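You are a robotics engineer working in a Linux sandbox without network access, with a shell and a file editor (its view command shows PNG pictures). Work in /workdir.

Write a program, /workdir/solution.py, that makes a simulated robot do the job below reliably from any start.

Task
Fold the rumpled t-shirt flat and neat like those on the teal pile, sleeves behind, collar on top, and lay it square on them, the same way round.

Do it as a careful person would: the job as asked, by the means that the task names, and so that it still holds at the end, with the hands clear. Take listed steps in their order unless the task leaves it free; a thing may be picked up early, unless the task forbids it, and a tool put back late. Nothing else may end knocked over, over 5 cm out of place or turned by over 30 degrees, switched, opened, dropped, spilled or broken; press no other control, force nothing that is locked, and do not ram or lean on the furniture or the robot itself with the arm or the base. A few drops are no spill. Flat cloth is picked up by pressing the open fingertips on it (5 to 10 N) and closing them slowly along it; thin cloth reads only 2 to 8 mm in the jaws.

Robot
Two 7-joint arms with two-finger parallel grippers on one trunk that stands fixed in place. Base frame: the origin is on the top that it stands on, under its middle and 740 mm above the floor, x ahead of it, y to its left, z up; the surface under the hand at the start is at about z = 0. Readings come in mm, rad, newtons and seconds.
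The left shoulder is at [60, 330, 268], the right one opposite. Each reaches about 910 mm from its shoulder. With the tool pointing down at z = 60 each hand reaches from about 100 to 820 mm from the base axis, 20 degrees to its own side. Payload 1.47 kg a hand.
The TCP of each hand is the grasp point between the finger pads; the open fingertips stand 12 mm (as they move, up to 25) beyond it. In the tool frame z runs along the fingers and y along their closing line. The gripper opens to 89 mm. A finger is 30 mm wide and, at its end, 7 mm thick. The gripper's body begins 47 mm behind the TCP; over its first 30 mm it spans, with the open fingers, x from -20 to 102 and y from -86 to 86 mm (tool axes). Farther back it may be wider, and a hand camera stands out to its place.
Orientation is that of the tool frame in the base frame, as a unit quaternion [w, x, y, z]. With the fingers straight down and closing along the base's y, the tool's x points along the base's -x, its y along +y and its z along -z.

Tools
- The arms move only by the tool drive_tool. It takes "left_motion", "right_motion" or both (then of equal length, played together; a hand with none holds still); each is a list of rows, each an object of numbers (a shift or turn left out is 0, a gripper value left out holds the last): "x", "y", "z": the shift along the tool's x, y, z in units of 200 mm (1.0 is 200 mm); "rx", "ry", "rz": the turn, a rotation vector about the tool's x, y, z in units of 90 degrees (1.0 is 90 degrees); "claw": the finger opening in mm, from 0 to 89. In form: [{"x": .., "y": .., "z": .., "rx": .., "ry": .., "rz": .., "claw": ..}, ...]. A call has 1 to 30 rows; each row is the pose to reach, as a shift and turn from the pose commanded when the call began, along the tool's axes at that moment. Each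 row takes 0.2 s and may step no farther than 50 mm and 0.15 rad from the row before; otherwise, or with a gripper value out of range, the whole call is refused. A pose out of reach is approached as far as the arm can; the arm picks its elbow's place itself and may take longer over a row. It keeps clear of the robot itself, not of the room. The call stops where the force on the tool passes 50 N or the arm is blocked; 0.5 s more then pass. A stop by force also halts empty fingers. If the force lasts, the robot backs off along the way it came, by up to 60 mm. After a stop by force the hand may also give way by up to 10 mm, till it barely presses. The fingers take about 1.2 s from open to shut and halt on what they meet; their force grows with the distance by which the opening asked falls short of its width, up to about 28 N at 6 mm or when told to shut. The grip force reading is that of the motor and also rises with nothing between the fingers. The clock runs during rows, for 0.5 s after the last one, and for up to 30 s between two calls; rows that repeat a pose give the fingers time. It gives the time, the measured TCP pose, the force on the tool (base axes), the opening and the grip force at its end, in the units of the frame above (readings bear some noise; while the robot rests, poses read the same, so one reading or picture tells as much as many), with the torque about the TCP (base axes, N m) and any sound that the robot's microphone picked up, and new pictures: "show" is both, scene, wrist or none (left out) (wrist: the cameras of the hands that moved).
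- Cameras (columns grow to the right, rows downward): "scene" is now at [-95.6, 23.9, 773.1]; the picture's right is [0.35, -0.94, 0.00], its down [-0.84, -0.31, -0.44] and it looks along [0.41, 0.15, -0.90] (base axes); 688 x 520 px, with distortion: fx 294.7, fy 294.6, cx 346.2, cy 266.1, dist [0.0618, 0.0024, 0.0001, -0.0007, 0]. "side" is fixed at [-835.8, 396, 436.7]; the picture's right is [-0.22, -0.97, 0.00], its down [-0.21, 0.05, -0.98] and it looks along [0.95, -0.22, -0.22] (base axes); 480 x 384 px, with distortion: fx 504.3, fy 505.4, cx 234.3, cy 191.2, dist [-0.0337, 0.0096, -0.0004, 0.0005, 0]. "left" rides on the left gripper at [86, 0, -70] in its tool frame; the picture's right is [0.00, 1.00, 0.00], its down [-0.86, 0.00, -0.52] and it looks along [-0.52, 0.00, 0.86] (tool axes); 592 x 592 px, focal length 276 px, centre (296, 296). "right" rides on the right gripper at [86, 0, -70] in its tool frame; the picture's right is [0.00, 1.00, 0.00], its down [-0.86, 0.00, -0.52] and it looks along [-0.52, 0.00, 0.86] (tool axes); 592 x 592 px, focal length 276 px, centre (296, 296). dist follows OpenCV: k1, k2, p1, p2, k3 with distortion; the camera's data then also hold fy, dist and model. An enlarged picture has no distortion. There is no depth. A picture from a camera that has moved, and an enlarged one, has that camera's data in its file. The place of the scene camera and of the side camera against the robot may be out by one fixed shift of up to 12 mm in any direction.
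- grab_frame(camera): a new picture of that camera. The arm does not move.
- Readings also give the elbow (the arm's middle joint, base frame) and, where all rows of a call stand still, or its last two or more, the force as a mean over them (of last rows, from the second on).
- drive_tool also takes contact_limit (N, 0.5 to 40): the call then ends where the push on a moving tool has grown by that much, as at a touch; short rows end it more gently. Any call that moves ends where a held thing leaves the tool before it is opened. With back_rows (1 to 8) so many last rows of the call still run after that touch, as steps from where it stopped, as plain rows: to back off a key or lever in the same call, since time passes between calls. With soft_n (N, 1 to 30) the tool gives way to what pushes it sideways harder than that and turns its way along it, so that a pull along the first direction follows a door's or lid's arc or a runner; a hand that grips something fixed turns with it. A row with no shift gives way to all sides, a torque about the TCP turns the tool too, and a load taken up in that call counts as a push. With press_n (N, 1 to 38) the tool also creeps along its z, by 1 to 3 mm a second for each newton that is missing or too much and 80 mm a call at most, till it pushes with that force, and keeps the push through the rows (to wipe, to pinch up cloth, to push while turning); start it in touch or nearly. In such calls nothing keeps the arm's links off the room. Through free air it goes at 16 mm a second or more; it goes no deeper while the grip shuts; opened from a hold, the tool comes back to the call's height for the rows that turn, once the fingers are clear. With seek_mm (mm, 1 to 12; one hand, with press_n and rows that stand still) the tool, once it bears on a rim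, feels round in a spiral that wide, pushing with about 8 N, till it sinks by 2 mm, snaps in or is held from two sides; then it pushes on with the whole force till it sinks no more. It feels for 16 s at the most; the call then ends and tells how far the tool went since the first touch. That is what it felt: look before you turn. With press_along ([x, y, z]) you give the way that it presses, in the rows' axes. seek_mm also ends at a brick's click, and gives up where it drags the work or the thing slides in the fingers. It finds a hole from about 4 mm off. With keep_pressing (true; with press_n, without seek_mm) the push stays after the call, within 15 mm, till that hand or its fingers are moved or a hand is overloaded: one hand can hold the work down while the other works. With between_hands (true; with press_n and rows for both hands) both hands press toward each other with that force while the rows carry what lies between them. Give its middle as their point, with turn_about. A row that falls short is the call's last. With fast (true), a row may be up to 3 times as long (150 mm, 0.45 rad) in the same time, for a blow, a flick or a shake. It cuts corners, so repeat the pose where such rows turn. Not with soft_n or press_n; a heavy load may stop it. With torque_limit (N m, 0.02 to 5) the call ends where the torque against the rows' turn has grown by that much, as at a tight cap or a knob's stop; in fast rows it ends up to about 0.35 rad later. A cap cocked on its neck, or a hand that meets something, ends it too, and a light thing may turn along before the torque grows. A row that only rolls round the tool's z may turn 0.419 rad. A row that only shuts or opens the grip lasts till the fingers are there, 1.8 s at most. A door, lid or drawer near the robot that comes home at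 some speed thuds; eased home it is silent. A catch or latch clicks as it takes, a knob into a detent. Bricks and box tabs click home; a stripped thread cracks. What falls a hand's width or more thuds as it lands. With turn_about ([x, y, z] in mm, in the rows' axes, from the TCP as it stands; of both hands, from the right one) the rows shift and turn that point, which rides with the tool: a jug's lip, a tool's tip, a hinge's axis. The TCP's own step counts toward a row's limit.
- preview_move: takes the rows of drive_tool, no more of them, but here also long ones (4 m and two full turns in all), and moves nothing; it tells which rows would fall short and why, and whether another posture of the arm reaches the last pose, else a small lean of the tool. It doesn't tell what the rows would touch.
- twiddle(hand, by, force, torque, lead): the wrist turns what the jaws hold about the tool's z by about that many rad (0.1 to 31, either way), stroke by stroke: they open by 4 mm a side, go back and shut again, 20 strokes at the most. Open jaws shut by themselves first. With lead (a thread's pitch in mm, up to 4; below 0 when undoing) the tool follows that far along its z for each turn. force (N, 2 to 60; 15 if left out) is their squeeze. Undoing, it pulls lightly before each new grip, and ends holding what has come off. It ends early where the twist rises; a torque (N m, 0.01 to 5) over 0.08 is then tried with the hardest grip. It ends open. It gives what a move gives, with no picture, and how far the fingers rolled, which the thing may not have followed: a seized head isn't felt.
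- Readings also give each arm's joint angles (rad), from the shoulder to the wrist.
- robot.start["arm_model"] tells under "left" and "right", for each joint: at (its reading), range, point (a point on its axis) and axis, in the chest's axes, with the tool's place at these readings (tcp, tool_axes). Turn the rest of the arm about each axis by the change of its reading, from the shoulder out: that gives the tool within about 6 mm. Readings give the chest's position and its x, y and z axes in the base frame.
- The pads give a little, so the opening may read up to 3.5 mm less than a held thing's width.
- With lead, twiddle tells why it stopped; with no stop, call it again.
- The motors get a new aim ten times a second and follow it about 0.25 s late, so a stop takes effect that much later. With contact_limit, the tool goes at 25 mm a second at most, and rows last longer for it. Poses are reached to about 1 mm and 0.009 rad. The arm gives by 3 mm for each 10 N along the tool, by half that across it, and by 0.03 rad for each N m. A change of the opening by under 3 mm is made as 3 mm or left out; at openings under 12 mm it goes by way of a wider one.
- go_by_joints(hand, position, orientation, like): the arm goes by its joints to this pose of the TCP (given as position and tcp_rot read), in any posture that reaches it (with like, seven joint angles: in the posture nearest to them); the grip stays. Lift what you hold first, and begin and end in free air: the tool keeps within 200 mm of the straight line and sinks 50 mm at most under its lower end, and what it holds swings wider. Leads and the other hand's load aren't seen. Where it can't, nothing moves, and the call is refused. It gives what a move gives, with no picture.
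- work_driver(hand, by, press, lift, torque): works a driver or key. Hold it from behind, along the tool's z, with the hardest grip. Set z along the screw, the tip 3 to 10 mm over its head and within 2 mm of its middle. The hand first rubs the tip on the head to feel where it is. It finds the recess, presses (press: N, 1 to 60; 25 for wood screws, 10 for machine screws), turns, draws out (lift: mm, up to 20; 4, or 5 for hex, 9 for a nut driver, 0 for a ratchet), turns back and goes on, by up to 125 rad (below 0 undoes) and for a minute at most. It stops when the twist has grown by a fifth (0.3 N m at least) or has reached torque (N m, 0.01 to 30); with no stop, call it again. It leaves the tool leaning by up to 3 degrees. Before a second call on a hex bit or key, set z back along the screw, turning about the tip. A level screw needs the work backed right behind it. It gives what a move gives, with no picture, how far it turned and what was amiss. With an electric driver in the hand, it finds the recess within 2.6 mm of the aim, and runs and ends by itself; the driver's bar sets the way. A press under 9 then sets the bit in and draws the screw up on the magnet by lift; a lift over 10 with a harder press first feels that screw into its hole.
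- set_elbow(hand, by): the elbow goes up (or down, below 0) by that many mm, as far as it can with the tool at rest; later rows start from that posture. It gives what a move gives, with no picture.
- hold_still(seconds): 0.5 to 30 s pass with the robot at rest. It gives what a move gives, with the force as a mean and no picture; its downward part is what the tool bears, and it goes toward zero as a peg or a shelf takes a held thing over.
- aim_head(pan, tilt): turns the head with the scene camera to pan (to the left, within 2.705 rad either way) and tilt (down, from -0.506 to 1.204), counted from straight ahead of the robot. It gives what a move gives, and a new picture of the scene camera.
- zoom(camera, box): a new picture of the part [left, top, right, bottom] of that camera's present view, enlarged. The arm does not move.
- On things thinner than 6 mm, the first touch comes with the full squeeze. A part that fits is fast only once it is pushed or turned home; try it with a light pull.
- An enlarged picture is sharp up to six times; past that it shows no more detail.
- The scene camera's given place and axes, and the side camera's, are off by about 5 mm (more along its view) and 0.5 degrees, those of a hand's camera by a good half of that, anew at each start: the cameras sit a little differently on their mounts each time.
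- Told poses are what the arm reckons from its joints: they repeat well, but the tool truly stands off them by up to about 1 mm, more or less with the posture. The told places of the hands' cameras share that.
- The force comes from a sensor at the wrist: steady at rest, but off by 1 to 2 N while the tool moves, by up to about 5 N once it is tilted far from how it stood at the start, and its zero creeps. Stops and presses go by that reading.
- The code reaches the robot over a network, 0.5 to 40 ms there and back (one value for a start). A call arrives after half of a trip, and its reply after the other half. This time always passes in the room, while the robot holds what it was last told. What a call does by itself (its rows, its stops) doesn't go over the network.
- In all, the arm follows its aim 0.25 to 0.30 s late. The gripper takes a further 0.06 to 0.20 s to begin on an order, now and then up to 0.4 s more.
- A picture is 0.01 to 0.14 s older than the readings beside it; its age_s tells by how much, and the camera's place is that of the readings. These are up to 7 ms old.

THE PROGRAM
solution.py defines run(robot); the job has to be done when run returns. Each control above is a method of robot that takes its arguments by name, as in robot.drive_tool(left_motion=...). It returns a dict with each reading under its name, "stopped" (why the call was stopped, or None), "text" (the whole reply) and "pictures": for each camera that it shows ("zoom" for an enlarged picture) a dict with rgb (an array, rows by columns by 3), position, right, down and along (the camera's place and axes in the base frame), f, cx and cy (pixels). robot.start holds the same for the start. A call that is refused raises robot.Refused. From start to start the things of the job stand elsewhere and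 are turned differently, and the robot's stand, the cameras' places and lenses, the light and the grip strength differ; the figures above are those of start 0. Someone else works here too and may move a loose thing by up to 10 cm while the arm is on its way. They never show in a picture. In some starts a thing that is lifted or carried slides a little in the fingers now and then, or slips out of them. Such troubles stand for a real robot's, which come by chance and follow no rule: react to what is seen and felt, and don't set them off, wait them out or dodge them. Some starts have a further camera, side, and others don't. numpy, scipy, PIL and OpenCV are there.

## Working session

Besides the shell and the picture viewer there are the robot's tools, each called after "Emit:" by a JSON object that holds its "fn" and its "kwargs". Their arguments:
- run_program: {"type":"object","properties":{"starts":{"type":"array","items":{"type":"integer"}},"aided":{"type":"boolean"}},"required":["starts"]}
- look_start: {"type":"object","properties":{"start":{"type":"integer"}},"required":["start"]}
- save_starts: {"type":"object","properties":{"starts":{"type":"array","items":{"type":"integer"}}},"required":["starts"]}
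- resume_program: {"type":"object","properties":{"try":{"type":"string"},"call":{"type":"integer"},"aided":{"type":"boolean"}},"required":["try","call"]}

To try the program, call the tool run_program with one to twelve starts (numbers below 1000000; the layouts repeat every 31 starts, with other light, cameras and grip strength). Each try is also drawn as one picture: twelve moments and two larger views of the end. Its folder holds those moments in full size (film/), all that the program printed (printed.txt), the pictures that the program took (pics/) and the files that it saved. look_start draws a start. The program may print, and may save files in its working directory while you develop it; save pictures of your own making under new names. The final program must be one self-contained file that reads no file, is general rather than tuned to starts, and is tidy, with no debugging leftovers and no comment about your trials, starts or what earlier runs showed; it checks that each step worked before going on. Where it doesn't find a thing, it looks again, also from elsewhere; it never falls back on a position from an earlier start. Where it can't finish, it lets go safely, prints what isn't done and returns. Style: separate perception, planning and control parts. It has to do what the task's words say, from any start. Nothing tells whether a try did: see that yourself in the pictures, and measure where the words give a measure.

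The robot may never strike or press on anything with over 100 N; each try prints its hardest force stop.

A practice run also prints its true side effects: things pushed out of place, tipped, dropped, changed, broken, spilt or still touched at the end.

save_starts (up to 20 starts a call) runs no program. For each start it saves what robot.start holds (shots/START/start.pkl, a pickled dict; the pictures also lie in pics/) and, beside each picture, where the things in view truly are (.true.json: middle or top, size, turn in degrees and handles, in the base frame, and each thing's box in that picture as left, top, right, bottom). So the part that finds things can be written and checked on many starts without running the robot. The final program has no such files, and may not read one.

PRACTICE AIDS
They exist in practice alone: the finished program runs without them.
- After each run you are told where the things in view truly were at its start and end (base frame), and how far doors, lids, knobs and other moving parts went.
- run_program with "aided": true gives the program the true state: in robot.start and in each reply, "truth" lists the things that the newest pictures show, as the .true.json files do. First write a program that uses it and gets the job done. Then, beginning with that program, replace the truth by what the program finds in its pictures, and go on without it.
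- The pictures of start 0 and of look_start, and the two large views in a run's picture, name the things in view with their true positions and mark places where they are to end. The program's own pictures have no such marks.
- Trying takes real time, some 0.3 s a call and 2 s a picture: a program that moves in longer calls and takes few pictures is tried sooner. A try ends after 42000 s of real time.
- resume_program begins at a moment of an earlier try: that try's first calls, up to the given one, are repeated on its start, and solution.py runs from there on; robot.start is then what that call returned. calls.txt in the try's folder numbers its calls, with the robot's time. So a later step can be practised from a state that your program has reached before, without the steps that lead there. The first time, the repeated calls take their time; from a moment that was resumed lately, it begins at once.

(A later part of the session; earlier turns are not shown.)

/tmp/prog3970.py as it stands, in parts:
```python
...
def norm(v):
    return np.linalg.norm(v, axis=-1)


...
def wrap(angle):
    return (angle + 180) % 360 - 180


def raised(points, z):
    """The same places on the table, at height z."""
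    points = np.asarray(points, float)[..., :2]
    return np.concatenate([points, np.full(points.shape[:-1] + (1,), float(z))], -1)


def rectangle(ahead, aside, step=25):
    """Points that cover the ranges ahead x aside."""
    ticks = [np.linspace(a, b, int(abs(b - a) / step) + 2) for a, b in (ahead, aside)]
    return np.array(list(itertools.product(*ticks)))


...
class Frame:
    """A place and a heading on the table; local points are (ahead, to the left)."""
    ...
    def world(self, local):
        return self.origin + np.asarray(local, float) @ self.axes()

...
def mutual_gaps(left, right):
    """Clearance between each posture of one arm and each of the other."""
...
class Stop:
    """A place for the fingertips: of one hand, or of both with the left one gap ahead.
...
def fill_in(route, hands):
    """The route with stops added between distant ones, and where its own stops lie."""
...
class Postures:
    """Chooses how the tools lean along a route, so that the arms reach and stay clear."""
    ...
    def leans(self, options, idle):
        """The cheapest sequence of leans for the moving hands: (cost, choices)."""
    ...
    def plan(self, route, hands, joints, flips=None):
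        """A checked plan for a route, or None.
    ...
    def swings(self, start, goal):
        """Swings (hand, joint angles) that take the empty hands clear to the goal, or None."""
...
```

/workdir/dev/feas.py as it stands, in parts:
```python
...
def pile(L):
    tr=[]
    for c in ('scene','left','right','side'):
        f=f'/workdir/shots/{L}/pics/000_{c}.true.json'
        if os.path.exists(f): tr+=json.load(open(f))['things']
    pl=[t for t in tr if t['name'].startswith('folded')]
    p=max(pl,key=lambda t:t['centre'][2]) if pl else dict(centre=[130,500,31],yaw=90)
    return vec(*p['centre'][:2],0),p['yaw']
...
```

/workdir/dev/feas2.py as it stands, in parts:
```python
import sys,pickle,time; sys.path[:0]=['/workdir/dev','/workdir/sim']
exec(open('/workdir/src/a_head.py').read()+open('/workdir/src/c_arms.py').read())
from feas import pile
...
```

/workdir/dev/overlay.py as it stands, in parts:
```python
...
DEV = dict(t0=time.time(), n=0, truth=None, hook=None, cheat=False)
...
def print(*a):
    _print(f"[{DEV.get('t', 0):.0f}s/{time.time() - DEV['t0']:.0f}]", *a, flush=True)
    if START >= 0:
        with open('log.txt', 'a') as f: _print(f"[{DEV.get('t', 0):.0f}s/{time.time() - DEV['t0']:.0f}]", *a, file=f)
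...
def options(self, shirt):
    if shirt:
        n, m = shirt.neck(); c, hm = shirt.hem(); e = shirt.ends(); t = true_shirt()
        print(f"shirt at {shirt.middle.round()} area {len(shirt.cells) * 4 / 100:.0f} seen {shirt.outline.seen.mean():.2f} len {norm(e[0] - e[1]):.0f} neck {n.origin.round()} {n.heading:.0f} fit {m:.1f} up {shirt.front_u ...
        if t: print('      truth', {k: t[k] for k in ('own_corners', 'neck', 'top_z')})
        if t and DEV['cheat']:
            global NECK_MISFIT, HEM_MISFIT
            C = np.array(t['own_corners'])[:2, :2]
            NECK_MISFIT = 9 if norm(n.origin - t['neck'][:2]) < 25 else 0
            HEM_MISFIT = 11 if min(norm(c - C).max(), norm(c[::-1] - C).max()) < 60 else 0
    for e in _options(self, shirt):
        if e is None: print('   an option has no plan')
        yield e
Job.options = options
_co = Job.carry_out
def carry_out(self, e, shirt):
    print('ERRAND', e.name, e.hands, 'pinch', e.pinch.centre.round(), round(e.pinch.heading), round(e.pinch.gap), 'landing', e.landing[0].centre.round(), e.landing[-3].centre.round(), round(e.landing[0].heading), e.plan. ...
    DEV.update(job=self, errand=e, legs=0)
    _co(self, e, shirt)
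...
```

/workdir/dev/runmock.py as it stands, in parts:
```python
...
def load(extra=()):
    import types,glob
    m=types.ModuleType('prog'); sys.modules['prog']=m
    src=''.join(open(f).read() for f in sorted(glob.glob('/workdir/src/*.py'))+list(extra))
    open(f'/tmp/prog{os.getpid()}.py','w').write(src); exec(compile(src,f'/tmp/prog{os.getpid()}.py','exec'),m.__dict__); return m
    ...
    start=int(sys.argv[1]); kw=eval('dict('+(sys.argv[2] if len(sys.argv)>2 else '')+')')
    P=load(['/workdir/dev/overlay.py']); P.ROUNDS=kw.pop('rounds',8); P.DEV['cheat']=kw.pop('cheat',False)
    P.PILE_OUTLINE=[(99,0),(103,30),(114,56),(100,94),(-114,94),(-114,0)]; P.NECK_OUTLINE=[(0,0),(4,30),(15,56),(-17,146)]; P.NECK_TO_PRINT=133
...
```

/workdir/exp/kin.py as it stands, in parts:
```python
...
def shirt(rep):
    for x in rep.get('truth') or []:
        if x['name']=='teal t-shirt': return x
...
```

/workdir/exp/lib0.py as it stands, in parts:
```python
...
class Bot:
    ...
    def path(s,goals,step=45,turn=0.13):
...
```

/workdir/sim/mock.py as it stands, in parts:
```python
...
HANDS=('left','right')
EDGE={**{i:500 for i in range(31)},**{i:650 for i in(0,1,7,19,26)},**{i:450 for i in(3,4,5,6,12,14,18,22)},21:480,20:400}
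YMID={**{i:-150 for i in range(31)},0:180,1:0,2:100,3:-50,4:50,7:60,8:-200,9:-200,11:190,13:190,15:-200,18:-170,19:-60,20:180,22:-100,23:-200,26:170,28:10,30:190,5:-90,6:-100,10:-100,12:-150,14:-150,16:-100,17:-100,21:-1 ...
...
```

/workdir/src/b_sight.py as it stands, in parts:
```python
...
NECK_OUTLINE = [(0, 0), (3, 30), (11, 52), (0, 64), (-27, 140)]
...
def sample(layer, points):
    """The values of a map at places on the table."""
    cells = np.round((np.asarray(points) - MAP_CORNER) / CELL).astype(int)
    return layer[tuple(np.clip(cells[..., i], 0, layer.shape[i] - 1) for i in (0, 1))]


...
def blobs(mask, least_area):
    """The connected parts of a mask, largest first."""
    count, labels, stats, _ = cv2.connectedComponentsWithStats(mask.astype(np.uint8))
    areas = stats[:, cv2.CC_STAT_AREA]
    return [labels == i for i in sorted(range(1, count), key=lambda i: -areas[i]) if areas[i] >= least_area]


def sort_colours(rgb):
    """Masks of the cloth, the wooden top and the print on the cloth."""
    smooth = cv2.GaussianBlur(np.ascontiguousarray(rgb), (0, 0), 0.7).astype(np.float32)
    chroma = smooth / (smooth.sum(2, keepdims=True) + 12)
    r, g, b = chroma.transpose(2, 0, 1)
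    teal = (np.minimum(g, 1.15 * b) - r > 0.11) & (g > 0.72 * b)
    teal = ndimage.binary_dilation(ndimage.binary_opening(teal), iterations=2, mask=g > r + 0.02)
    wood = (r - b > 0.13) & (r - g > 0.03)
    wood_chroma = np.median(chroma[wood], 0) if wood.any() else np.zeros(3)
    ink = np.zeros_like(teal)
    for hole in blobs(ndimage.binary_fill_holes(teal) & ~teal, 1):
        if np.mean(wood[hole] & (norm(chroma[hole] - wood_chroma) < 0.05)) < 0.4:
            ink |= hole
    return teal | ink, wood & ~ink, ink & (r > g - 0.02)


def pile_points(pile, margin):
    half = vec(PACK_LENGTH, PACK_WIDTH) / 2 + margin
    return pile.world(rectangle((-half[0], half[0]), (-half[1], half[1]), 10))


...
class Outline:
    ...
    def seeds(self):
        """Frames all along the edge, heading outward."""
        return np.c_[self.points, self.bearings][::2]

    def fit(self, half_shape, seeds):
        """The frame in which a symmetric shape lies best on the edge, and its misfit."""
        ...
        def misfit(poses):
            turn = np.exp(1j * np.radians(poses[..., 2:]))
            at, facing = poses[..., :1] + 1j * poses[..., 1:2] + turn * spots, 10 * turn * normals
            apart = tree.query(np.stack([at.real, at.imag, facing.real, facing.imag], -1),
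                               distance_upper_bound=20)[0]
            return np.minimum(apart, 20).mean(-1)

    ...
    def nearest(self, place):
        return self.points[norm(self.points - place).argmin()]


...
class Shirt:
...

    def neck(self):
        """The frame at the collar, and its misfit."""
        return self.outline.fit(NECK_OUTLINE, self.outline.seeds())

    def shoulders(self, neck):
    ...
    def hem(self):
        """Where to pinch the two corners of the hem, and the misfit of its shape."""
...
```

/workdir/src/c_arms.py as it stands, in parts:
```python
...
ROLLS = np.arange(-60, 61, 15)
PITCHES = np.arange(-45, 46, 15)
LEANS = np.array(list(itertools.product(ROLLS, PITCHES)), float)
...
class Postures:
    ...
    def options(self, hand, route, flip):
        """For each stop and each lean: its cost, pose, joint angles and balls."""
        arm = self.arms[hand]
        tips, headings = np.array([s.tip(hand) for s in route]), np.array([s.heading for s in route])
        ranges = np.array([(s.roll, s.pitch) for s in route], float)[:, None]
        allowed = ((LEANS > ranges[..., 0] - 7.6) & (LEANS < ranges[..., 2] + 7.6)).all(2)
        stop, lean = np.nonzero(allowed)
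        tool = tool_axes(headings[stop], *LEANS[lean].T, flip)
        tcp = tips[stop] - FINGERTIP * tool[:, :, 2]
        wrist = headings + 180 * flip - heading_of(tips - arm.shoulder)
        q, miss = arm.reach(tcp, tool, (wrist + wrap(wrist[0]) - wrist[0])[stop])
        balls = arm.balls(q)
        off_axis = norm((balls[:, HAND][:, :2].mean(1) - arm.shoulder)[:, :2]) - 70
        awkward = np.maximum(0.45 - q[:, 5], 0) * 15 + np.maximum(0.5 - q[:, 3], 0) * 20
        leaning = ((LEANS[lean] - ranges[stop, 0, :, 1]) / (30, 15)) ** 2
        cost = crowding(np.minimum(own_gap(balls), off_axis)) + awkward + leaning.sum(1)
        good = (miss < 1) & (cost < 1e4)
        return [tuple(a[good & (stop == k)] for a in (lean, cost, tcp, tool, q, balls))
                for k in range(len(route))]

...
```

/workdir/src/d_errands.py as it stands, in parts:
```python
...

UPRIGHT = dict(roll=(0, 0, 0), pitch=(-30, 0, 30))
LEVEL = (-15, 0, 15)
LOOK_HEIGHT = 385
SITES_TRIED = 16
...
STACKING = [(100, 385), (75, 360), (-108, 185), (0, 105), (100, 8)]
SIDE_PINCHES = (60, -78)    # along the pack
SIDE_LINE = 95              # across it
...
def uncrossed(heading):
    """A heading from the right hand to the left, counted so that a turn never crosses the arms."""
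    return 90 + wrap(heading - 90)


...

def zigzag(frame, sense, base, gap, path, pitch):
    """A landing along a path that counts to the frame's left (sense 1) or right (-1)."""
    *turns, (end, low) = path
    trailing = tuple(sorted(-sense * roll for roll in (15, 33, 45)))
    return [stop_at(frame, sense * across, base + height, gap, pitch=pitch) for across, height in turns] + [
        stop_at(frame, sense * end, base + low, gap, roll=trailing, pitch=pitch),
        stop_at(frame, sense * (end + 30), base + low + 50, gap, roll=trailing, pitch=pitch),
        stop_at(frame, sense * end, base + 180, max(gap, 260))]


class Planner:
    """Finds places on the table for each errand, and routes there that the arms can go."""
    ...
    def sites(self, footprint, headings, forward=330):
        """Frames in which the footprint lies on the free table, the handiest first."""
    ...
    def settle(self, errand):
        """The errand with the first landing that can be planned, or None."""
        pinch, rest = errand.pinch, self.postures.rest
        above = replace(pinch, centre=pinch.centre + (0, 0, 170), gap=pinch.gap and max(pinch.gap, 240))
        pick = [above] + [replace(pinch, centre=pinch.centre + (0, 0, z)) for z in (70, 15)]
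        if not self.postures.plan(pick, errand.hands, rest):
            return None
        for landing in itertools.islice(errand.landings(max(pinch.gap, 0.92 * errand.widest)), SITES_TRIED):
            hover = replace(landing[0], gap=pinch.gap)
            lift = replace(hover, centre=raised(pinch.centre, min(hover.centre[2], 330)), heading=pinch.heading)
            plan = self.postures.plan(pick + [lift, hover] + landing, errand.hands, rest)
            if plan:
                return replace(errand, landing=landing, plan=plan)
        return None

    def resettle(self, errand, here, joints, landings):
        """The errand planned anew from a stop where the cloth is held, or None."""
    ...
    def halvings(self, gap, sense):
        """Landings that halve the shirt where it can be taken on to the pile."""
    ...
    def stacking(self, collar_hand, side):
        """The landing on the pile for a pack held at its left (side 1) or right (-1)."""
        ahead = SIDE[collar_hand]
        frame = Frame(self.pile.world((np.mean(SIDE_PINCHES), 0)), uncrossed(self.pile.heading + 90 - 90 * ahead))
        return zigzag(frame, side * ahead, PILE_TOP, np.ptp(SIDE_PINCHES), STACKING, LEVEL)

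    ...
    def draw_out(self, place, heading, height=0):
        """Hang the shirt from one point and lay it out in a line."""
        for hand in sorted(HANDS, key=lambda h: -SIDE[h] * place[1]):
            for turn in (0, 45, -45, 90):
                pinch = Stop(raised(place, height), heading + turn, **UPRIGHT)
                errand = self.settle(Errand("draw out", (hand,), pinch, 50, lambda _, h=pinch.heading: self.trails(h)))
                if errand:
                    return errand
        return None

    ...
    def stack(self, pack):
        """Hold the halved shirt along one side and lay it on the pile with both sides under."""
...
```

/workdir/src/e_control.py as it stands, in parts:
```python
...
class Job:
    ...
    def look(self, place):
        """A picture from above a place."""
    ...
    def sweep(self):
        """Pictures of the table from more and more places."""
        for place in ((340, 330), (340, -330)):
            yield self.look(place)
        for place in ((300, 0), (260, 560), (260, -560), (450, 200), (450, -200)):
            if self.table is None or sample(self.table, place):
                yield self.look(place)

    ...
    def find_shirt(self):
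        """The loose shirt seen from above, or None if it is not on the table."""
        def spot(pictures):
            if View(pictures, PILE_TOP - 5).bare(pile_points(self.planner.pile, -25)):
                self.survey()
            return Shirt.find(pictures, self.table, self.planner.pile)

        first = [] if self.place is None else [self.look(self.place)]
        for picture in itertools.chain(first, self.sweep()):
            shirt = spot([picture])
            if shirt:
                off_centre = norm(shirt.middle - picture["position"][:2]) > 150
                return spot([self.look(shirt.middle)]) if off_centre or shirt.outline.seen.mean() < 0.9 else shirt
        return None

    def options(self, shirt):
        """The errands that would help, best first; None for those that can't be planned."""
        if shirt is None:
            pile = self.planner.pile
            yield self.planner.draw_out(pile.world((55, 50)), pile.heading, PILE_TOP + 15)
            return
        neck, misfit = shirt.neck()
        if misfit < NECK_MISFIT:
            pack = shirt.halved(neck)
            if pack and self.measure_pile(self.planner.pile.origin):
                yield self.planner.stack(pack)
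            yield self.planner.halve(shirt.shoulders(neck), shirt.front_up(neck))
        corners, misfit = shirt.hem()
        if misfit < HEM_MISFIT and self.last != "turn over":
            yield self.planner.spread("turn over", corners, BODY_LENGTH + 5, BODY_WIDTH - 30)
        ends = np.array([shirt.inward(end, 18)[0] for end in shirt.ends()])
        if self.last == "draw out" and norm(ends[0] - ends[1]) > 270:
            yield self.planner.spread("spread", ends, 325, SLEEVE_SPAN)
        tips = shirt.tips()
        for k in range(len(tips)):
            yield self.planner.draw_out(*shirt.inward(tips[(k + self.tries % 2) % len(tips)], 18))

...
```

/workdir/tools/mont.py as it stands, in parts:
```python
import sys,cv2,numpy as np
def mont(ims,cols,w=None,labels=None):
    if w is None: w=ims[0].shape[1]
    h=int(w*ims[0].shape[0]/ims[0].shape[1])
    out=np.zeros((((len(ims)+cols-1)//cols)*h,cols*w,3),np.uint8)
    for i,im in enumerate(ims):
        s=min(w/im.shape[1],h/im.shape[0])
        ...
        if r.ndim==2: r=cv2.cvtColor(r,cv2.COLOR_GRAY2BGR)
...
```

```bash
cd /workdir; python tools/mont.py view/a.png 5 390 /tmp/mock25/*.png /tmp/mock7/*.png
```

```text
(no output)
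```

View /workdir/view/m25.png

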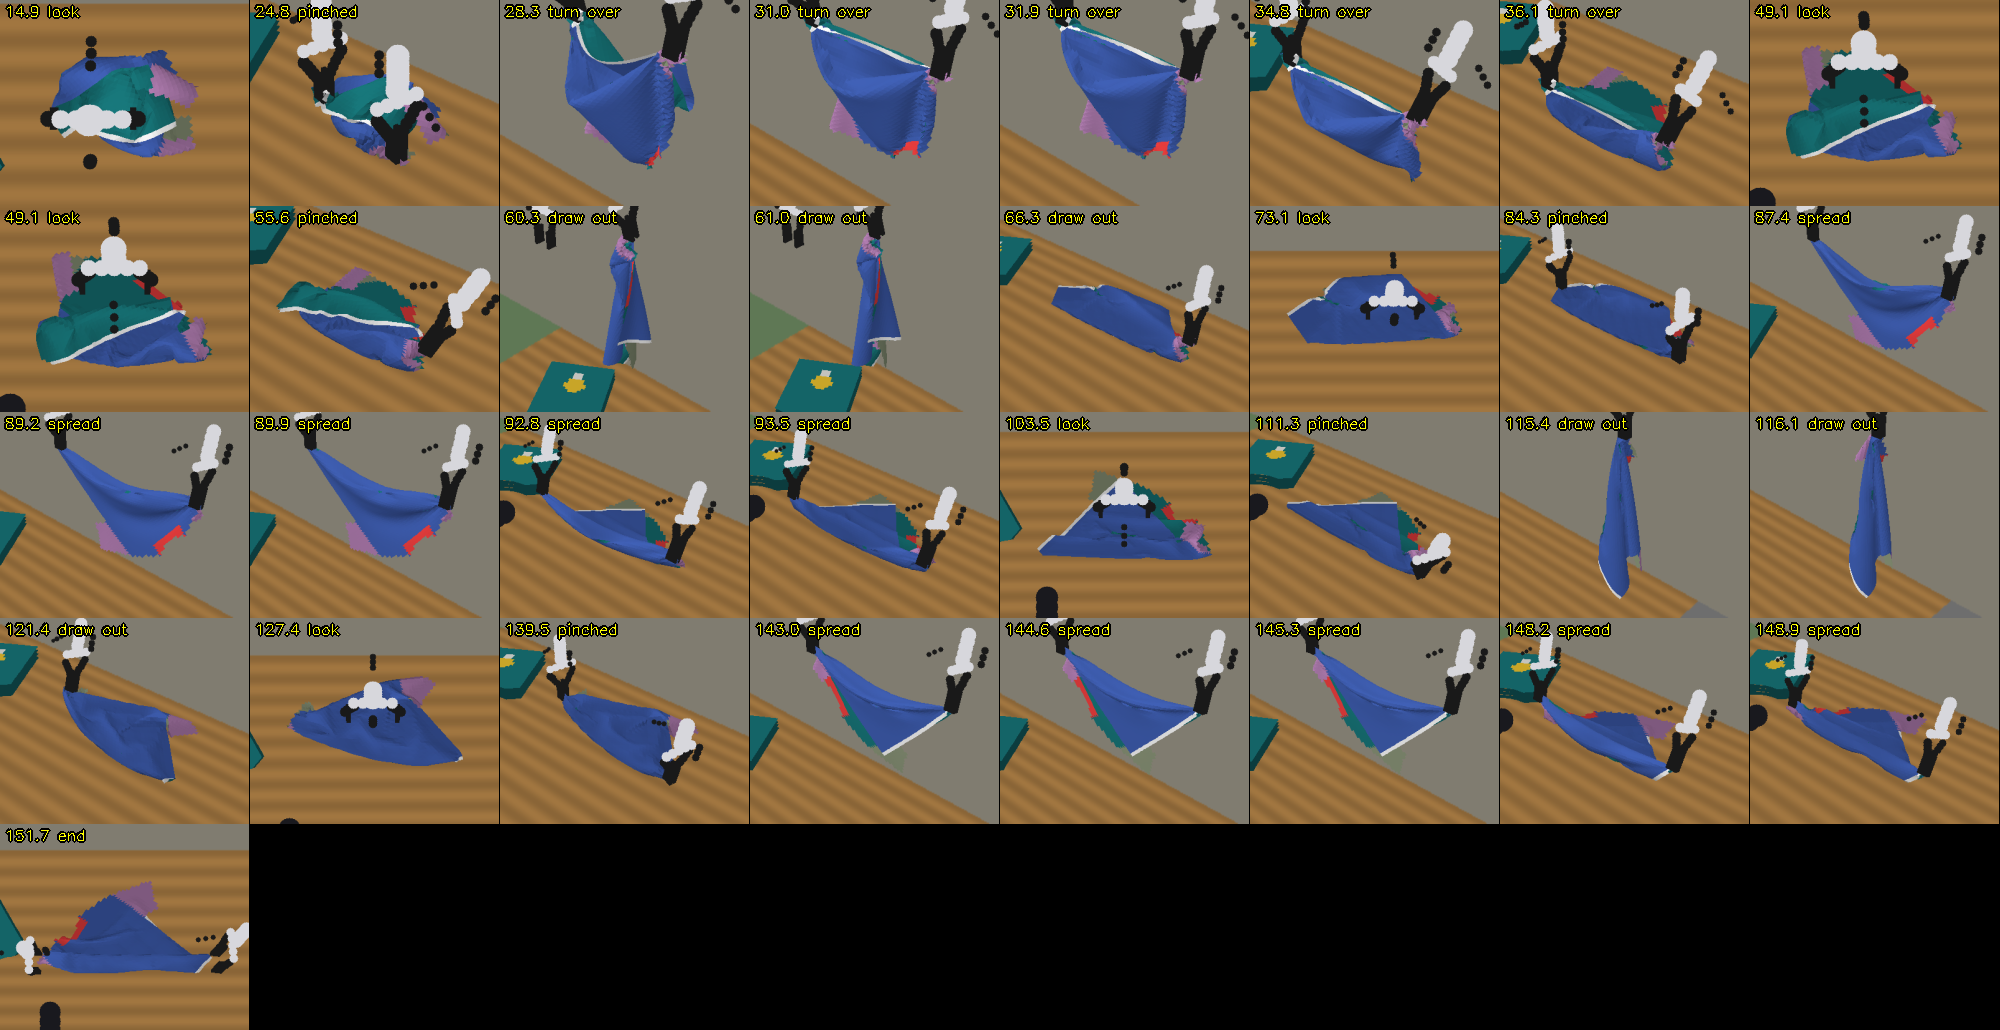

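```bash
cd /workdir; python - <<'E'
s=open('src/b_sight.py').read()
a=s.index("    wood_chroma = np.median"); b=s.index("def pile_points")
s=s[:a]+'''    if wood.any():
        wood &= g - b < np.median((g - b)[wood]) + 0.055
    ink = np.zeros_like(teal)
    for hole in blobs(ndimage.binary_fill_holes(teal) & ~teal, 1):
        if wood[hole].mean() < 0.5:
            ink |= hole
    return teal | ink, wood & ~ink, ink & (r > g - 0.02)


'''+s[b:]
s=s.replace('''    def neck(self):
        """The frame at the collar, and its misfit."""
        return self.outline.fit(NECK_OUTLINE, self.outline.seeds())
''','''    def neck(self):
        """The frame at the collar, and its misfit."""
        return self.outline.fit(NECK_OUTLINE, self.outline.seeds())
''')
open('src/b_sight.py','w').write(s)
s=open('src/d_errands.py').read()
s=s.replace('''            if plan:
                return replace(errand, landing=landing, plan=plan)
        return None

    def resettle''','''            if plan and all(self.postures.swings(end, rest) is not None for end in (plan.first, plan.last)):
                return replace(errand, landing=landing, plan=plan)
        return None

    def resettle''')
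s=s.replace('''        for hand in sorted(HANDS, key=lambda h: -SIDE[h] * place[1]):
            for turn in (0, 45, -45, 90):''','''        for hand in sorted(HANDS, key=lambda h: SIDE[h] * (self.pile.origin[1] - 0.3 * place[1])):
            for turn in (0, 45, -45, 90):''')
open('src/d_errands.py','w').write(s)
s=open('dev/overlay.py').read()
a=s.index("        if t and DEV['cheat']:"); b=s.index("    for e in _options")
s=s[:a]+'''        if t and DEV['cheat']:
            global NECK_MISFIT, HEM_MISFIT
            C = np.array(t['own_corners'])[:2, :2]; N = np.array(t['neck'][:2]); o = shirt.outline; seeds = o.seeds(); NECK_MISFIT = HEM_MISFIT = 0
            near = seeds[norm(seeds[:, :2] - N) < 20]
            if len(near):
                n2, m2 = o.fit(NECK_OUTLINE, near); print(f'      cheat neck {n2.origin.round()} {n2.heading:.0f} fit {m2:.1f}')
                if norm(n2.origin - N) < 25 and sample(shirt.region, n2.world(rectangle((-130, -50), (-100, 100)))).mean() > .95:
                    shirt.neck = lambda: (n2, m2); NECK_MISFIT = 7.5
            if norm(C[0] - C[1]) > 250 and all(norm(o.nearest(p) - p) < 14 for p in (C[0], C[1], C.mean(0))):
                all_seeds = o.seeds; o.seeds = lambda: seeds[norm(seeds[:, :2] - C.mean(0)) < 40]; c, hm = shirt.hem(); o.seeds = all_seeds
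                print('      cheat hem', c.round().tolist(), round(hm, 1))
                if min(norm(c - C).max(), norm(c[::-1] - C).max()) < 55: shirt.hem = lambda: (c, hm); HEM_MISFIT = 11
'''+s[b:]
open('dev/overlay.py','w').write(s)
E
export OMP_NUM_THREADS=1; timeout 560 python dev/runmock.py 25 "rounds=4,cheat=True,state=ctl.flat((290,-230),10,True)" > /tmp/m25.log 2>&1 & timeout 560 python dev/runmock.py 7 "rounds=4,cheat=True,state=ctl.flat((340,170),-20,False)" > /tmp/m7.log 2>&1; wait; grep -v held /tmp/m25.log /tmp/m7.log | cut -c1-280
```

```text
/tmp/m25.log:[11s/4] pile (array([268. , 210.5]), np.float64(-150.0), [('left', 1), ('right', 1)]) []
/tmp/m25.log:[16s/5] shirt at [ 282. -215.] area 1404 seen 0.96 len 513 neck [ 473. -196.] 10 fit 3.2 up True prints [[-127.0, -0.0]] hem [[129.0, -399.0], [80.0, -126.0]] fit 1.6
/tmp/m25.log:[16s/5]       truth {'own_corners': [[60.0, -108.0, 2.0], [116.0, -423.0, 2.0], [424.0, -466.0, 2.0], [335.0, 38.0, 2.0]], 'neck': [474.0, -198.0, 2.0], 'top_z': 2}
/tmp/m25.log:[16s/5]       cheat neck [ 473. -196.] 10 fit 3.2
/tmp/m25.log:[16s/5]       cheat hem [[129.0, -399.0], [80.0, -126.0]] 1.6
/tmp/m25.log:[16s/17]    an option has no plan
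/tmp/m25.log:[16s/25]    an option has no plan
/tmp/m25.log:[16s/26] ERRAND draw out ('right',) pinch [ 416. -450.    0.] -77 0 landing [ 332. -501.  545.] [332.  19.  25.] -90 {'right': 0}
/tmp/m25.log:[25s/28]    pinched l: [380. 400. 385.] o=88.8 F=[0.2, 0.1, 0.2] r: [ 416. -450.    3.] o=3.6 F=[0.0, -0.4, 6.9]
/tmp/m25.log:[42s/34] shirt at [ 344. -179.] area 641 seen 1.00 len 495 neck [ 417. -156.] 17 fit 5.2 up False prints [] hem [[252.0, -334.0], [293.0, -26.0]] fit 6.4
/tmp/m25.log:[42s/34]       truth {'own_corners': [[297.0, -428.0, 2.0], [350.0, -255.0, 11.0], [322.0, 68.0, 3.0], [385.0, -410.0, 2.0]], 'neck': [356.0, -200.0, 26.0], 'top_z': 33}
/tmp/m25.log:[42s/35] ERRAND spread ('left', 'right') pinch [ 310. -179.    0.] 87 459 landing [ 435. -206.  325.] [ 190. -206.   25.] 90 {'left': 0, 'right': 0}
/tmp/m25.log:[54s/37]    pinched l: [321.  50.   3.] o=4.2 F=[0.2, 0.0, 7.1] r: [ 299. -408.    3.] o=3.8 F=[0.2, -0.0, 7.1]
/tmp/m25.log:[58s/39]    stopped: stopped: contact limit
/tmp/m25.log:[72s/42] shirt at [ 292. -212.] area 870 seen 1.00 len 504 neck [ 342. -100.] 40 fit 2.9 up False prints [] hem [[174.0, -441.0], [185.0, -100.0]] fit 5.8
/tmp/m25.log:[72s/42]       truth {'own_corners': [[162.0, -464.0, 2.0], [344.0, -231.0, 7.0], [183.0, 41.0, 2.0], [434.0, -355.0, 2.0]], 'neck': [342.0, -98.0, 2.0], 'top_z': 26}
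/tmp/m25.log:[72s/42]       cheat neck [ 342. -100.] 40 fit 2.9
/tmp/m25.log:[72s/47]    an option has no plan
/tmp/m25.log:[72s/48] ERRAND draw out ('right',) pinch [180.  22.   0.] 99 0 landing [332. 109. 545.] [ 332. -411.   25.] 90 {'right': 1}
/tmp/m25.log:[83s/50]    pinched l: [380. 400. 385.] o=40.0 F=[0.3, 0.0, -0.3] r: [180.  22.   3.] o=6.2 F=[0.5, -0.0, 6.8]
/tmp/m25.log:[98s/54] shirt at [ 305. -240.] area 693 seen 1.00 len 499 neck [ 405. -244.] -6 fit 5.3 up False prints [] hem [[283.0, -396.0], [215.0, -105.0]] fit 7.0
/tmp/m25.log:[98s/54]       truth {'own_corners': [[285.0, 10.0, 2.0], [332.0, -189.0, 2.0], [327.0, -478.0, 25.0], [355.0, -10.0, 2.0]], 'neck': [400.0, -266.0, 2.0], 'top_z': 28}
/tmp/m25.log:[98s/54]       cheat neck [ 405. -244.] -6 fit 5.3
/tmp/m25.log:[98s/60]    an option has no plan
/tmp/m25.log:[98s/61] ERRAND spread ('left', 'right') pinch [ 300. -240.    0.] 94 463 landing [ 435. -206.  325.] [ 190. -206.   25.] 90 {'left': 1, 'right': 0}
/tmp/m25.log:[109s/62]    pinched l: [283.  -9.   3.] o=4.0 F=[0.5, 0.5, 7.2] r: [ 317. -471.    3.] o=4.0 F=[0.2, -0.3, 7.4]
/tmp/m25.log:[113s/64]    stopped: stopped: contact limit
/tmp/m25.log:[121s/66] The shirt is not folded on the pile: the shirt would not come out neat
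/tmp/m25.log:{'x': (-439, -198), 'y': (106, 312), 'z': (2, 25), 'neck': [-479.0, 213.0, 2.0]}
/tmp/m7.log:[11s/3] pile (array([ 268.9, -237.8]), np.float64(19.5), [('left', 1), ('right', 1)]) []
/tmp/m7.log:[17s/4] shirt at [240. 144.] area 880 seen 0.72 len 507 neck [383.  48.] -3 fit 6.5 up False prints [] hem [[115.0, 104.0], [209.0, 363.0]] fit 1.5
/tmp/m7.log:[17s/4]       truth {'own_corners': [[93.0, 90.0, 2.0], [202.0, 390.0, 2.0], [513.0, 379.0, 2.0], [338.0, -102.0, 2.0]], 'neck': [516.0, 106.0, 2.0], 'top_z': 2}
/tmp/m7.log:[17s/4]       cheat hem [[115.0, 104.0], [209.0, 363.0]] 1.5
/tmp/m7.log:[17s/6] ERRAND turn over ('left', 'right') pinch [162. 234.   0.] 70 276 landing [435. 167. 417.] [190. 167.  25.] 90 {'left': 1, 'right': 0}
/tmp/m7.log:[29s/8]    pinched l: [209. 363.  10.] o=3.0 F=[-0.1, 0.6, 6.7] r: [115. 104.   3.] o=3.9 F=[0.1, 0.1, 6.6]
/tmp/m7.log:[34s/11]    stopped: stopped: contact limit
/tmp/m7.log:[49s/17] shirt at [267. 165.] area 836 seen 0.74 len 421 neck [383. 234.] 4 fit 6.1 up False prints [] hem [[168.0, 27.0], [163.0, 310.0]] fit 1.9
/tmp/m7.log:[49s/17]       truth {'own_corners': [[170.0, 8.0, 13.0], [153.0, 327.0, 14.0], [352.0, 323.0, 2.0], [337.0, 12.0, 2.0]], 'neck': [419.0, 159.0, 2.0], 'top_z': 23}
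/tmp/m7.log:[49s/21] ERRAND draw out ('right',) pinch [162. 319.   0.] 134 0 landing [ 219. -167.  545.] [219. 353.  25.] 90 {'right': 1}
/tmp/m7.log:[59s/22]    pinched l: [380. 400. 385.] o=89.0 F=[-0.3, 0.6, -0.2] r: [162. 319.  10.] o=7.3 F=[-0.1, -0.1, 6.8]
/tmp/m7.log:[81s/30] shirt at [217. 156.] area 548 seen 1.00 len 458 neck [163. 257.] 163 fit 5.1 up False prints [] hem [[142.0, -23.0], [174.0, 244.0]] fit 7.0
/tmp/m7.log:[81s/30]       truth {'own_corners': [[125.0, 95.0, 11.0], [231.0, 386.0, 2.0], [238.0, 171.0, 2.0], [190.0, -74.0, 2.0]], 'neck': [260.0, 53.0, 5.0], 'top_z': 38}
/tmp/m7.log:[81s/30]       cheat neck [243.  35.] -41 fit 7.8
/tmp/m7.log:[81s/31] ERRAND spread ('left', 'right') pinch [207. 156.   0.] 84 425 landing [435. 167. 325.] [190. 167.  25.] 90 {'left': 1, 'right': 1}
/tmp/m7.log:[95s/34]    pinched l: [228. 367.  10.] o=5.3 F=[0.4, -0.4, 7.0] r: [185. -56.   3.] o=3.9 F=[-0.1, 0.5, 7.2]
/tmp/m7.log:[100s/36]    stopped: stopped: contact limit
/tmp/m7.log:[115s/40] shirt at [247. 171.] area 725 seen 1.00 len 467 neck [303. 117.] -28 fit 3.0 up False prints [] hem [[158.0, 37.0], [162.0, 365.0]] fit 5.3
/tmp/m7.log:[115s/40]       truth {'own_corners': [[360.0, 214.0, 4.0], [192.0, 403.0, 2.0], [335.0, 372.0, 2.0], [191.0, -62.0, 2.0]], 'neck': [303.0, 116.0, 2.0], 'top_z': 41}
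/tmp/m7.log:[115s/41]       cheat neck [303. 116.] -28 fit 3.0
/tmp/m7.log:[115s/47]    an option has no plan
/tmp/m7.log:[115s/47] ERRAND draw out ('left',) pinch [327. 365.   0.] 49 0 landing [ 332. -128.  545.] [332. 392.  25.] 90 {'left': 1}
/tmp/m7.log:[124s/49]    pinched l: [327. 365.   3.] o=4.5 F=[0.5, -0.2, 6.6] r: [ 380. -400.  385.] o=40.0 F=[-0.1, 0.1, 0.0]
/tmp/m7.log:[138s/57] The shirt is not folded on the pile: the shirt would not come out neat
/tmp/m7.log:{'x': (-494, -199), 'y': (157, 198), 'z': (2, 35), 'neck': [-355.0, 230.0, 2.0]}
```

```bash
cd /workdir; cat > dev/plan1.py <<'E'
import sys,pickle,time,os; os.environ['OMP_NUM_THREADS']='1'; sys.path[:0]=['/workdir/dev','/workdir/sim']
import glob; exec(''.join(open(f).read() for f in sorted(glob.glob('/workdir/src/*.py'))))
from feas import pile as truepile
from mock import EDGE,YMID
st=pickle.load(open('/workdir/shots/0/start.pkl','rb')); PS=Postures(st)
def planner(L):
    c,yaw=truepile(L); table=(GRID[...,0]<EDGE[L])&(abs(GRID[...,1]-YMID[L])<600)
    return Planner(PS,table,Frame(c[:2],wrap(yaw+90)))
def why(route,hands=HANDS):
    r,m=fill_in(route,hands); out=[]
    O={(h,f):PS.options(h,r,f) for h in hands for f in(0,1)}
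    print('marks',m)
    for k,v in O.items(): print(k,[len(o[0]) for o in v])
    for fl in(0,1):
        for fr in(0,1):
            a,b=O['left',fl],O['right',fr]
            print(fl,fr,[int(mutual_gaps(x[5],y[5]).max()) if len(x[0]) and len(y[0]) else None for x,y in zip(a,b)], PS.leans({'left':a,'right':b},None)[0] if all(len(o[0]) for o in a+b) else '')
if __name__=='__main__':
  for L in map(int,sys.argv[1:]):
    P=planner(L); print(L,P.pile,P.sides)
    body, sleeves = rectangle((-170, 170), (-120, 120)), rectangle((-255, 255), (-70, 70))
    for site in itertools.islice(P.sites(np.r_[body, sleeves], (90, 75, 105, 60, 120)), 6):
        for sense in(1,-1):
            t=time.time(); l=zigzag(site, sense, 0, 250, HALVING, (-30, 0, 30)); a=PS.plan(l,HANDS,PS.rest); b=P.stack(Frame(site.origin, site.heading + 90 * sense))
            print(site.origin.round(),site.heading,sense,bool(a),bool(b),round(time.time()-t,1))
E
python dev/plan1.py 25 7 3
```

```text
25 Frame(origin=array([272., 210.]), heading=-150.0) [('left', 1), ('right', 1)]
[ 351. -206.] 90 1 False False 0.7
[ 351. -206.] 90 -1 True False 1.0
[ 313. -186.] 75 1 False False 0.9
[ 313. -186.] 75 -1 True False 1.0
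[ 313. -245.] 90 1 False False 0.2
[ 313. -245.] 90 -1 True False 1.0
[ 313. -226.] 105 1 False False 0.9
[ 313. -226.] 105 -1 True False 1.0
[ 313. -245.] 75 1 False False 0.2
[ 313. -245.] 75 -1 True False 1.0
[ 351. -285.] 90 1 True False 0.5
[ 351. -285.] 90 -1 True False 1.0
7 Frame(origin=array([ 268., -238.]), heading=19.0) [('left', 1), ('right', 1)]
[332. 186.] 90 1 False False 0.8
[332. 186.] 90 -1 True True 0.9
[464.  69.] 105 1 False False 0.2
[464.  69.] 105 -1 False False 0.5
[501.  69.] 90 1 False False 0.2
[501.  69.] 90 -1 False False 0.2
[407. 128.] 105 1 True False 0.6
[407. 128.] 105 -1 False True 0.9
[426.  69.] 120 1 True False 0.4
[426.  69.] 120 -1 False True 0.7
[445.  10.] 120 1 False False 0.2
[445.  10.] 120 -1 False True 0.7
3 Frame(origin=array([270., 149.]), heading=-172.0) [('left', 1), ('right', 1)]
[ 294. -265.] 90 1 False False 0.4
[ 294. -265.] 90 -1 True False 0.7
[ 294. -324.] 90 1 False False 0.3
[ 294. -324.] 90 -1 True False 0.7
[ 275. -245.] 105 1 False False 0.4
[ 275. -245.] 105 -1 True False 0.7
[ 275. -304.] 105 1 True False 0.4
[ 275. -304.] 105 -1 True False 0.4
[ 275. -304.] 75 1 False False 0.2
[ 275. -304.] 75 -1 True False 0.7
[ 313. -383.] 90 1 True False 0.3
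[ 313. -383.] 90 -1 True False 0.4
```

```bash
cd /workdir; cat > /tmp/t.py <<'E'
import sys; sys.path.insert(0,'/workdir/dev'); from plan1 import *
P=planner(25)
for psi in (0,180):
  pack=Frame(vec(330,-220),psi)
  for hand,side in P.sides:
    pinch = Stop(raised(pack.world((np.mean(SIDE_PINCHES), side * SIDE_LINE)), 0), uncrossed(pack.heading + 90 - 90 * SIDE[hand]), np.ptp(SIDE_PINCHES), (0, 0, 0), LEVEL)
    above = replace(pinch, centre=pinch.centre + (0, 0, 170), gap=240); pick = [above] + [replace(pinch, centre=pinch.centre + (0, 0, z)) for z in (70, 15)]
    landing=P.stacking(hand,side); hover=landing[0]; lift=replace(hover, centre=raised(pinch.centre, 330), heading=pinch.heading)
    print('==',psi,hand,side,pinch.centre,pinch.heading,hover.heading); why(pick+[lift]+landing)
E
python /tmp/t.py
```

```text
== 0 left 1 [ 321. -125.    0.] 0 210.0
marks [0, 1, 2, 5, 13, 14, 16, 18, 20, 21, 23]
('left', 0) [3, 3, 3, 9, 17, 18, 18, 21, 21, 19, 12, 2, 0, 0, 0, 0, 0, 0, 0, 0, 0, 0, 0, 1]
('left', 1) [3, 3, 3, 9, 14, 15, 17, 21, 23, 27, 27, 21, 19, 19, 16, 13, 9, 10, 13, 16, 9, 9, 33, 49]
('right', 0) [3, 3, 3, 7, 13, 16, 20, 25, 27, 21, 19, 17, 12, 7, 7, 7, 6, 9, 9, 10, 0, 0, 14, 21]
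('right', 1) [3, 3, 3, 7, 13, 16, 14, 9, 3, 0, 0, 0, 0, 1, 1, 0, 0, 1, 2, 4, 3, 5, 4, 3]
0 0 [134, 34, 34, 62, 75, 83, 93, 120, 115, 93, 115, 107, None, None, None, None, None, None, None, None, None, None, None, 75] 
0 1 [184, 82, 82, 88, 117, 117, 117, 118, 119, None, None, None, None, None, None, None, None, None, None, None, None, None, None, 112] 
1 0 [82, -16, -16, 24, 54, 54, 91, 120, 115, 115, 115, 83, 83, 92, 83, 24, -3, 10, 12, 17, None, None, 113, 166] 
1 1 [134, 34, 34, 62, 62, 75, 83, 103, 115, None, None, None, None, 95, 92, None, None, 75, 83, 83, 62, 62, 172, 232] 
== 0 right 1 [ 321. -125.    0.] 180 30.0
marks [0, 1, 2, 5, 11, 12, 14, 16, 18, 19, 21]
('left', 0) [3, 3, 3, 9, 18, 17, 20, 12, 4, 0, 0, 0, 0, 1, 6, 4, 3, 0, 0, 0, 0, 4]
('left', 1) [3, 3, 3, 9, 19, 20, 26, 27, 27, 22, 16, 19, 18, 14, 9, 12, 15, 18, 9, 9, 27, 33]
('right', 0) [3, 3, 3, 8, 15, 18, 21, 17, 21, 27, 27, 21, 21, 19, 18, 21, 24, 21, 9, 9, 35, 59]
('right', 1) [3, 3, 3, 9, 20, 24, 21, 17, 20, 20, 9, 0, 2, 3, 3, 6, 6, 8, 6, 6, 11, 12]
0 0 [103, 34, 34, 61, 83, 83, 92, 92, 115, None, None, None, None, 120, 42, 93, 120, None, None, None, None, 228] 
0 1 [103, 82, 82, 104, 118, 119, 118, 117, 119, None, None, None, None, 120, 44, 100, 120, None, None, None, None, 231] 
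1 0 [82, -19, -19, 24, 83, 92, 115, 92, 115, 115, 92, 115, 103, 92, 52, 83, 92, 92, 24, 24, 184, 229] inf
1 1 [95, 34, 34, 62, 103, 120, 115, 92, 115, 93, 92, None, 95, 92, 56, 83, 92, 92, 62, 62, 186, 233] 
== 180 left 1 [ 339. -315.    0.] 180 210.0
marks [0, 1, 2, 5, 9, 10, 12, 14, 16, 17, 19]
('left', 0) [3, 3, 3, 6, 11, 10, 14, 18, 19, 19, 16, 13, 8, 10, 13, 16, 9, 9, 33, 49]
('left', 1) [3, 3, 3, 6, 11, 12, 15, 18, 19, 19, 16, 13, 9, 10, 13, 16, 9, 9, 33, 49]
('right', 0) [0, 0, 1, 3, 9, 11, 15, 18, 16, 7, 7, 7, 6, 9, 9, 10, 0, 0, 14, 21]
('right', 1) [3, 3, 3, 9, 19, 24, 25, 27, 22, 12, 12, 13, 12, 15, 18, 19, 9, 9, 24, 32]
0 0 [None, None, -22, 24, 42, 69, 83, 92, 103, 92, 83, 62, 34, 42, 42, 42, None, None, 142, 176] 
0 1 [17, 25, 35, 48, 89, 102, 120, 120, 120, 118, 118, 117, 95, 117, 117, 117, 91, 76, 182, 237] inf
1 0 [None, None, -28, -3, 24, 54, 83, 92, 103, 92, 83, 24, -3, 10, 12, 17, None, None, 113, 166] 
1 1 [41, 34, 31, 55, 79, 113, 120, 120, 120, 103, 92, 83, 62, 75, 83, 83, 62, 62, 172, 232] 118.32401599274067
== 180 right 1 [ 339. -315.    0.] 0 30.0
marks [0, 1, 2, 5, 9, 10, 12, 14, 16, 17, 19]
('left', 0) [0, 1, 1, 4, 8, 10, 13, 16, 18, 19, 18, 15, 15, 16, 19, 20, 9, 9, 29, 43]
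('left', 1) [0, 1, 1, 4, 8, 7, 10, 15, 17, 19, 18, 14, 9, 12, 15, 18, 9, 9, 27, 33]
('right', 0) [0, 1, 1, 3, 8, 15, 17, 20, 25, 21, 21, 19, 18, 21, 24, 21, 9, 9, 35, 59]
('right', 1) [0, 0, 0, 1, 5, 8, 13, 17, 21, 16, 16, 14, 12, 15, 15, 12, 1, 2, 20, 43]
0 0 [None, -77, -77, 3, 71, 120, 75, 83, 103, 115, 103, 120, 56, 93, 120, 103, 62, 62, 188, 233] 
0 1 [None, None, None, 0, 88, 88, 117, 117, 118, 118, 118, 119, 45, 83, 110, 117, 104, 104, 187, 226] 
1 0 [None, -77, -77, 3, 71, 115, 54, 59, 92, 115, 103, 92, 52, 83, 92, 92, 24, 24, 184, 229] 
1 1 [None, None, None, -39, 42, 62, 75, 75, 92, 103, 92, 83, 41, 68, 75, 75, 62, 62, 178, 217] 
```

```bash
cd /workdir; python - <<'E'
s=open('src/c_arms.py').read()
s=s.replace("PITCHES = np.arange(-45, 46, 15)","PITCHES = vec(-42, -24, -12, 0, 12, 24, 42)")
s=s.replace("((LEANS > ranges[..., 0] - 7.6) & (LEANS < ranges[..., 2] + 7.6))","((LEANS > ranges[..., 0] - 5) & (LEANS < ranges[..., 2] + 5))")
open('src/c_arms.py','w').write(s)
s=open('src/d_errands.py').read()
s=s.replace('''UPRIGHT = dict(roll=(0, 0, 0), pitch=(-30, 0, 30))
LEVEL = (-15, 0, 15)
''','''LEVEL = (-24, 0, 24)
UPRIGHT = dict(roll=(0, 0, 0), pitch=LEVEL)
''')
s=s.replace("def zigzag(frame, sense, base, gap, path, pitch):","def zigzag(frame, sense, base, gap, path, least_roll):").replace("(15, 33, 45))","(least_roll, 33, 45))").replace("pitch=pitch","pitch=LEVEL")
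s=s.replace("HALVING, (-30, 0, 30))","HALVING, 0)").replace("STACKING, LEVEL)","STACKING, 15)").replace("np.ptp(SIDE_PINCHES), (0, 0, 0), LEVEL)","np.ptp(SIDE_PINCHES), **UPRIGHT)").replace("SIDE_PINCHES = (60, -78) ","SIDE_PINCHES = (62, -80) ")
open('src/d_errands.py','w').write(s)
s=open('src/e_control.py').read()
a=s.index("        first = [] if self.place"); b=s.index("    def options")
s=s[:a]+'''        first = [] if self.place is None else [self.look(self.place)]
        for picture in itertools.chain(first, self.sweep()):
            shirt, pictures = spot([picture]), [picture]
            if shirt and norm(shirt.middle - picture["position"][:2]) > 150:
                pictures = [self.look(shirt.middle)]
                shirt = spot(pictures)
            if shirt and shirt.outline.seen.mean() < 0.9:
                shirt = spot(pictures + [self.look(shirt.outline.points[~shirt.outline.seen].mean(0))])
            if shirt:
                return shirt
        return None

'''+s[b:]
open('src/e_control.py','w').write(s)
E
cat > /tmp/t.py <<'E'
import sys; sys.path.insert(0,'/workdir/dev'); from plan1 import *
for L in range(int(sys.argv[1]),31,2):
    P=planner(L); out=[]
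    for sense in(1,-1):
        t=time.time(); l=next(P.halvings(250,sense),None) if P.sides else None
        out.append((l and (l[-3].centre.round().tolist(),l[-3].heading),round(time.time()-t)))
    print(L,P.pile.origin,round(P.pile.heading),[h[0]+str(s) for h,s in P.sides],out,flush=True)
E
python /tmp/t.py 0 > /tmp/a.log & python /tmp/t.py 1 > /tmp/b.log; wait; sort -n /tmp/a.log /tmp/b.log
```

```text
0 [239. -53.] 6 ['l1', 'r1', 'r-1'] [(None, 21), (None, 12)]
1 [ 290. -231.] 2 ['l1', 'r1'] [(None, 34), (([404.0, 167.0, 12.0], 90), 1)]
2 [318. 348.] -180 ['l1', 'r1'] [(None, 19), (None, 31)]
3 [270. 149.] -172 ['l1', 'r1', 'r-1'] [(None, 5), (None, 11)]
4 [285. 296.] 174 ['l1', 'r1'] [(None, 6), (None, 14)]
5 [205. 143.] 167 ['r-1'] [(None, 5), (None, 4)]
6 [206. 101.] -159 ['l1', 'r1'] [(None, 3), (None, 6)]
7 [ 268. -238.] 19 ['l1', 'r1'] [(None, 27), (([404.0, 186.0, 12.0], 90), 1)]
8 [229.  81.] 155 ['l-1', 'r-1'] [(([243.0, -344.0, 12.0], 75), 4), (None, 12)]
9 [202.  82.] 174 ['r-1'] [(None, 9), (None, 8)]
10 [185. 136.] -177 ['l1'] [(None, 12), (None, 13)]
11 [195. 499.] 174 [] [(None, 0), (None, 0)]
12 [249. 135.] 152 ['l1', 'l-1', 'r1', 'r-1'] [(None, 13), (None, 10)]
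13 [264. 410.] -162 ['r1'] [(([232.0, -26.0, 12.0], 120), 12), (None, 17)]
14 [226.  59.] 159 ['r-1'] [(None, 4), (None, 4)]
15 [229.  46.] -156 ['l1', 'r1', 'r-1'] [(None, 8), (None, 14)]
16 [259. 118.] -150 ['l1', 'r1'] [(None, 6), (([423.0, -285.0, 12.0], 90), 1)]
17 [283. 148.] 158 ['l1', 'r1'] [(None, 7), (None, 17)]
18 [231. 139.] 164 ['l1', 'r1', 'r-1'] [(None, 6), (None, 8)]
19 [ 275. -250.] 6 ['l1', 'r1'] [(None, 37), (([404.0, 167.0, 12.0], 90), 1)]
20 [130. 500.] -180 [] [(None, 0), (None, 0)]
21 [225. 112.] -177 ['l1', 'r1'] [(None, 6), (None, 11)]
22 [285. 154.] 178 ['l1', 'r1', 'r-1'] [(None, 5), (None, 11)]
23 [226.  33.] 176 ['l1', 'r1', 'r-1'] [(None, 9), (None, 10)]
24 [205. 105.] 170 ['r-1'] [(None, 7), (None, 9)]
25 [272. 210.] -150 ['l1', 'r1'] [(None, 9), (([382.0, -205.0, 12.0], 75), 3)]
26 [ 242. -106.] 5 ['l1', 'r1', 'r-1'] [(None, 27), (([413.0, 281.0, 12.0], 120), 5)]
27 [248.  76.] 153 ['l1', 'l-1', 'r1', 'r-1'] [(None, 15), (None, 13)]
28 [328. 222.] 179 ['l1', 'r1'] [(None, 6), (None, 20)]
29 [240. 135.] -167 ['l1', 'r1'] [(None, 14), (None, 19)]
30 [265. 497.] -149 [] [(None, 0), (None, 0)]
```

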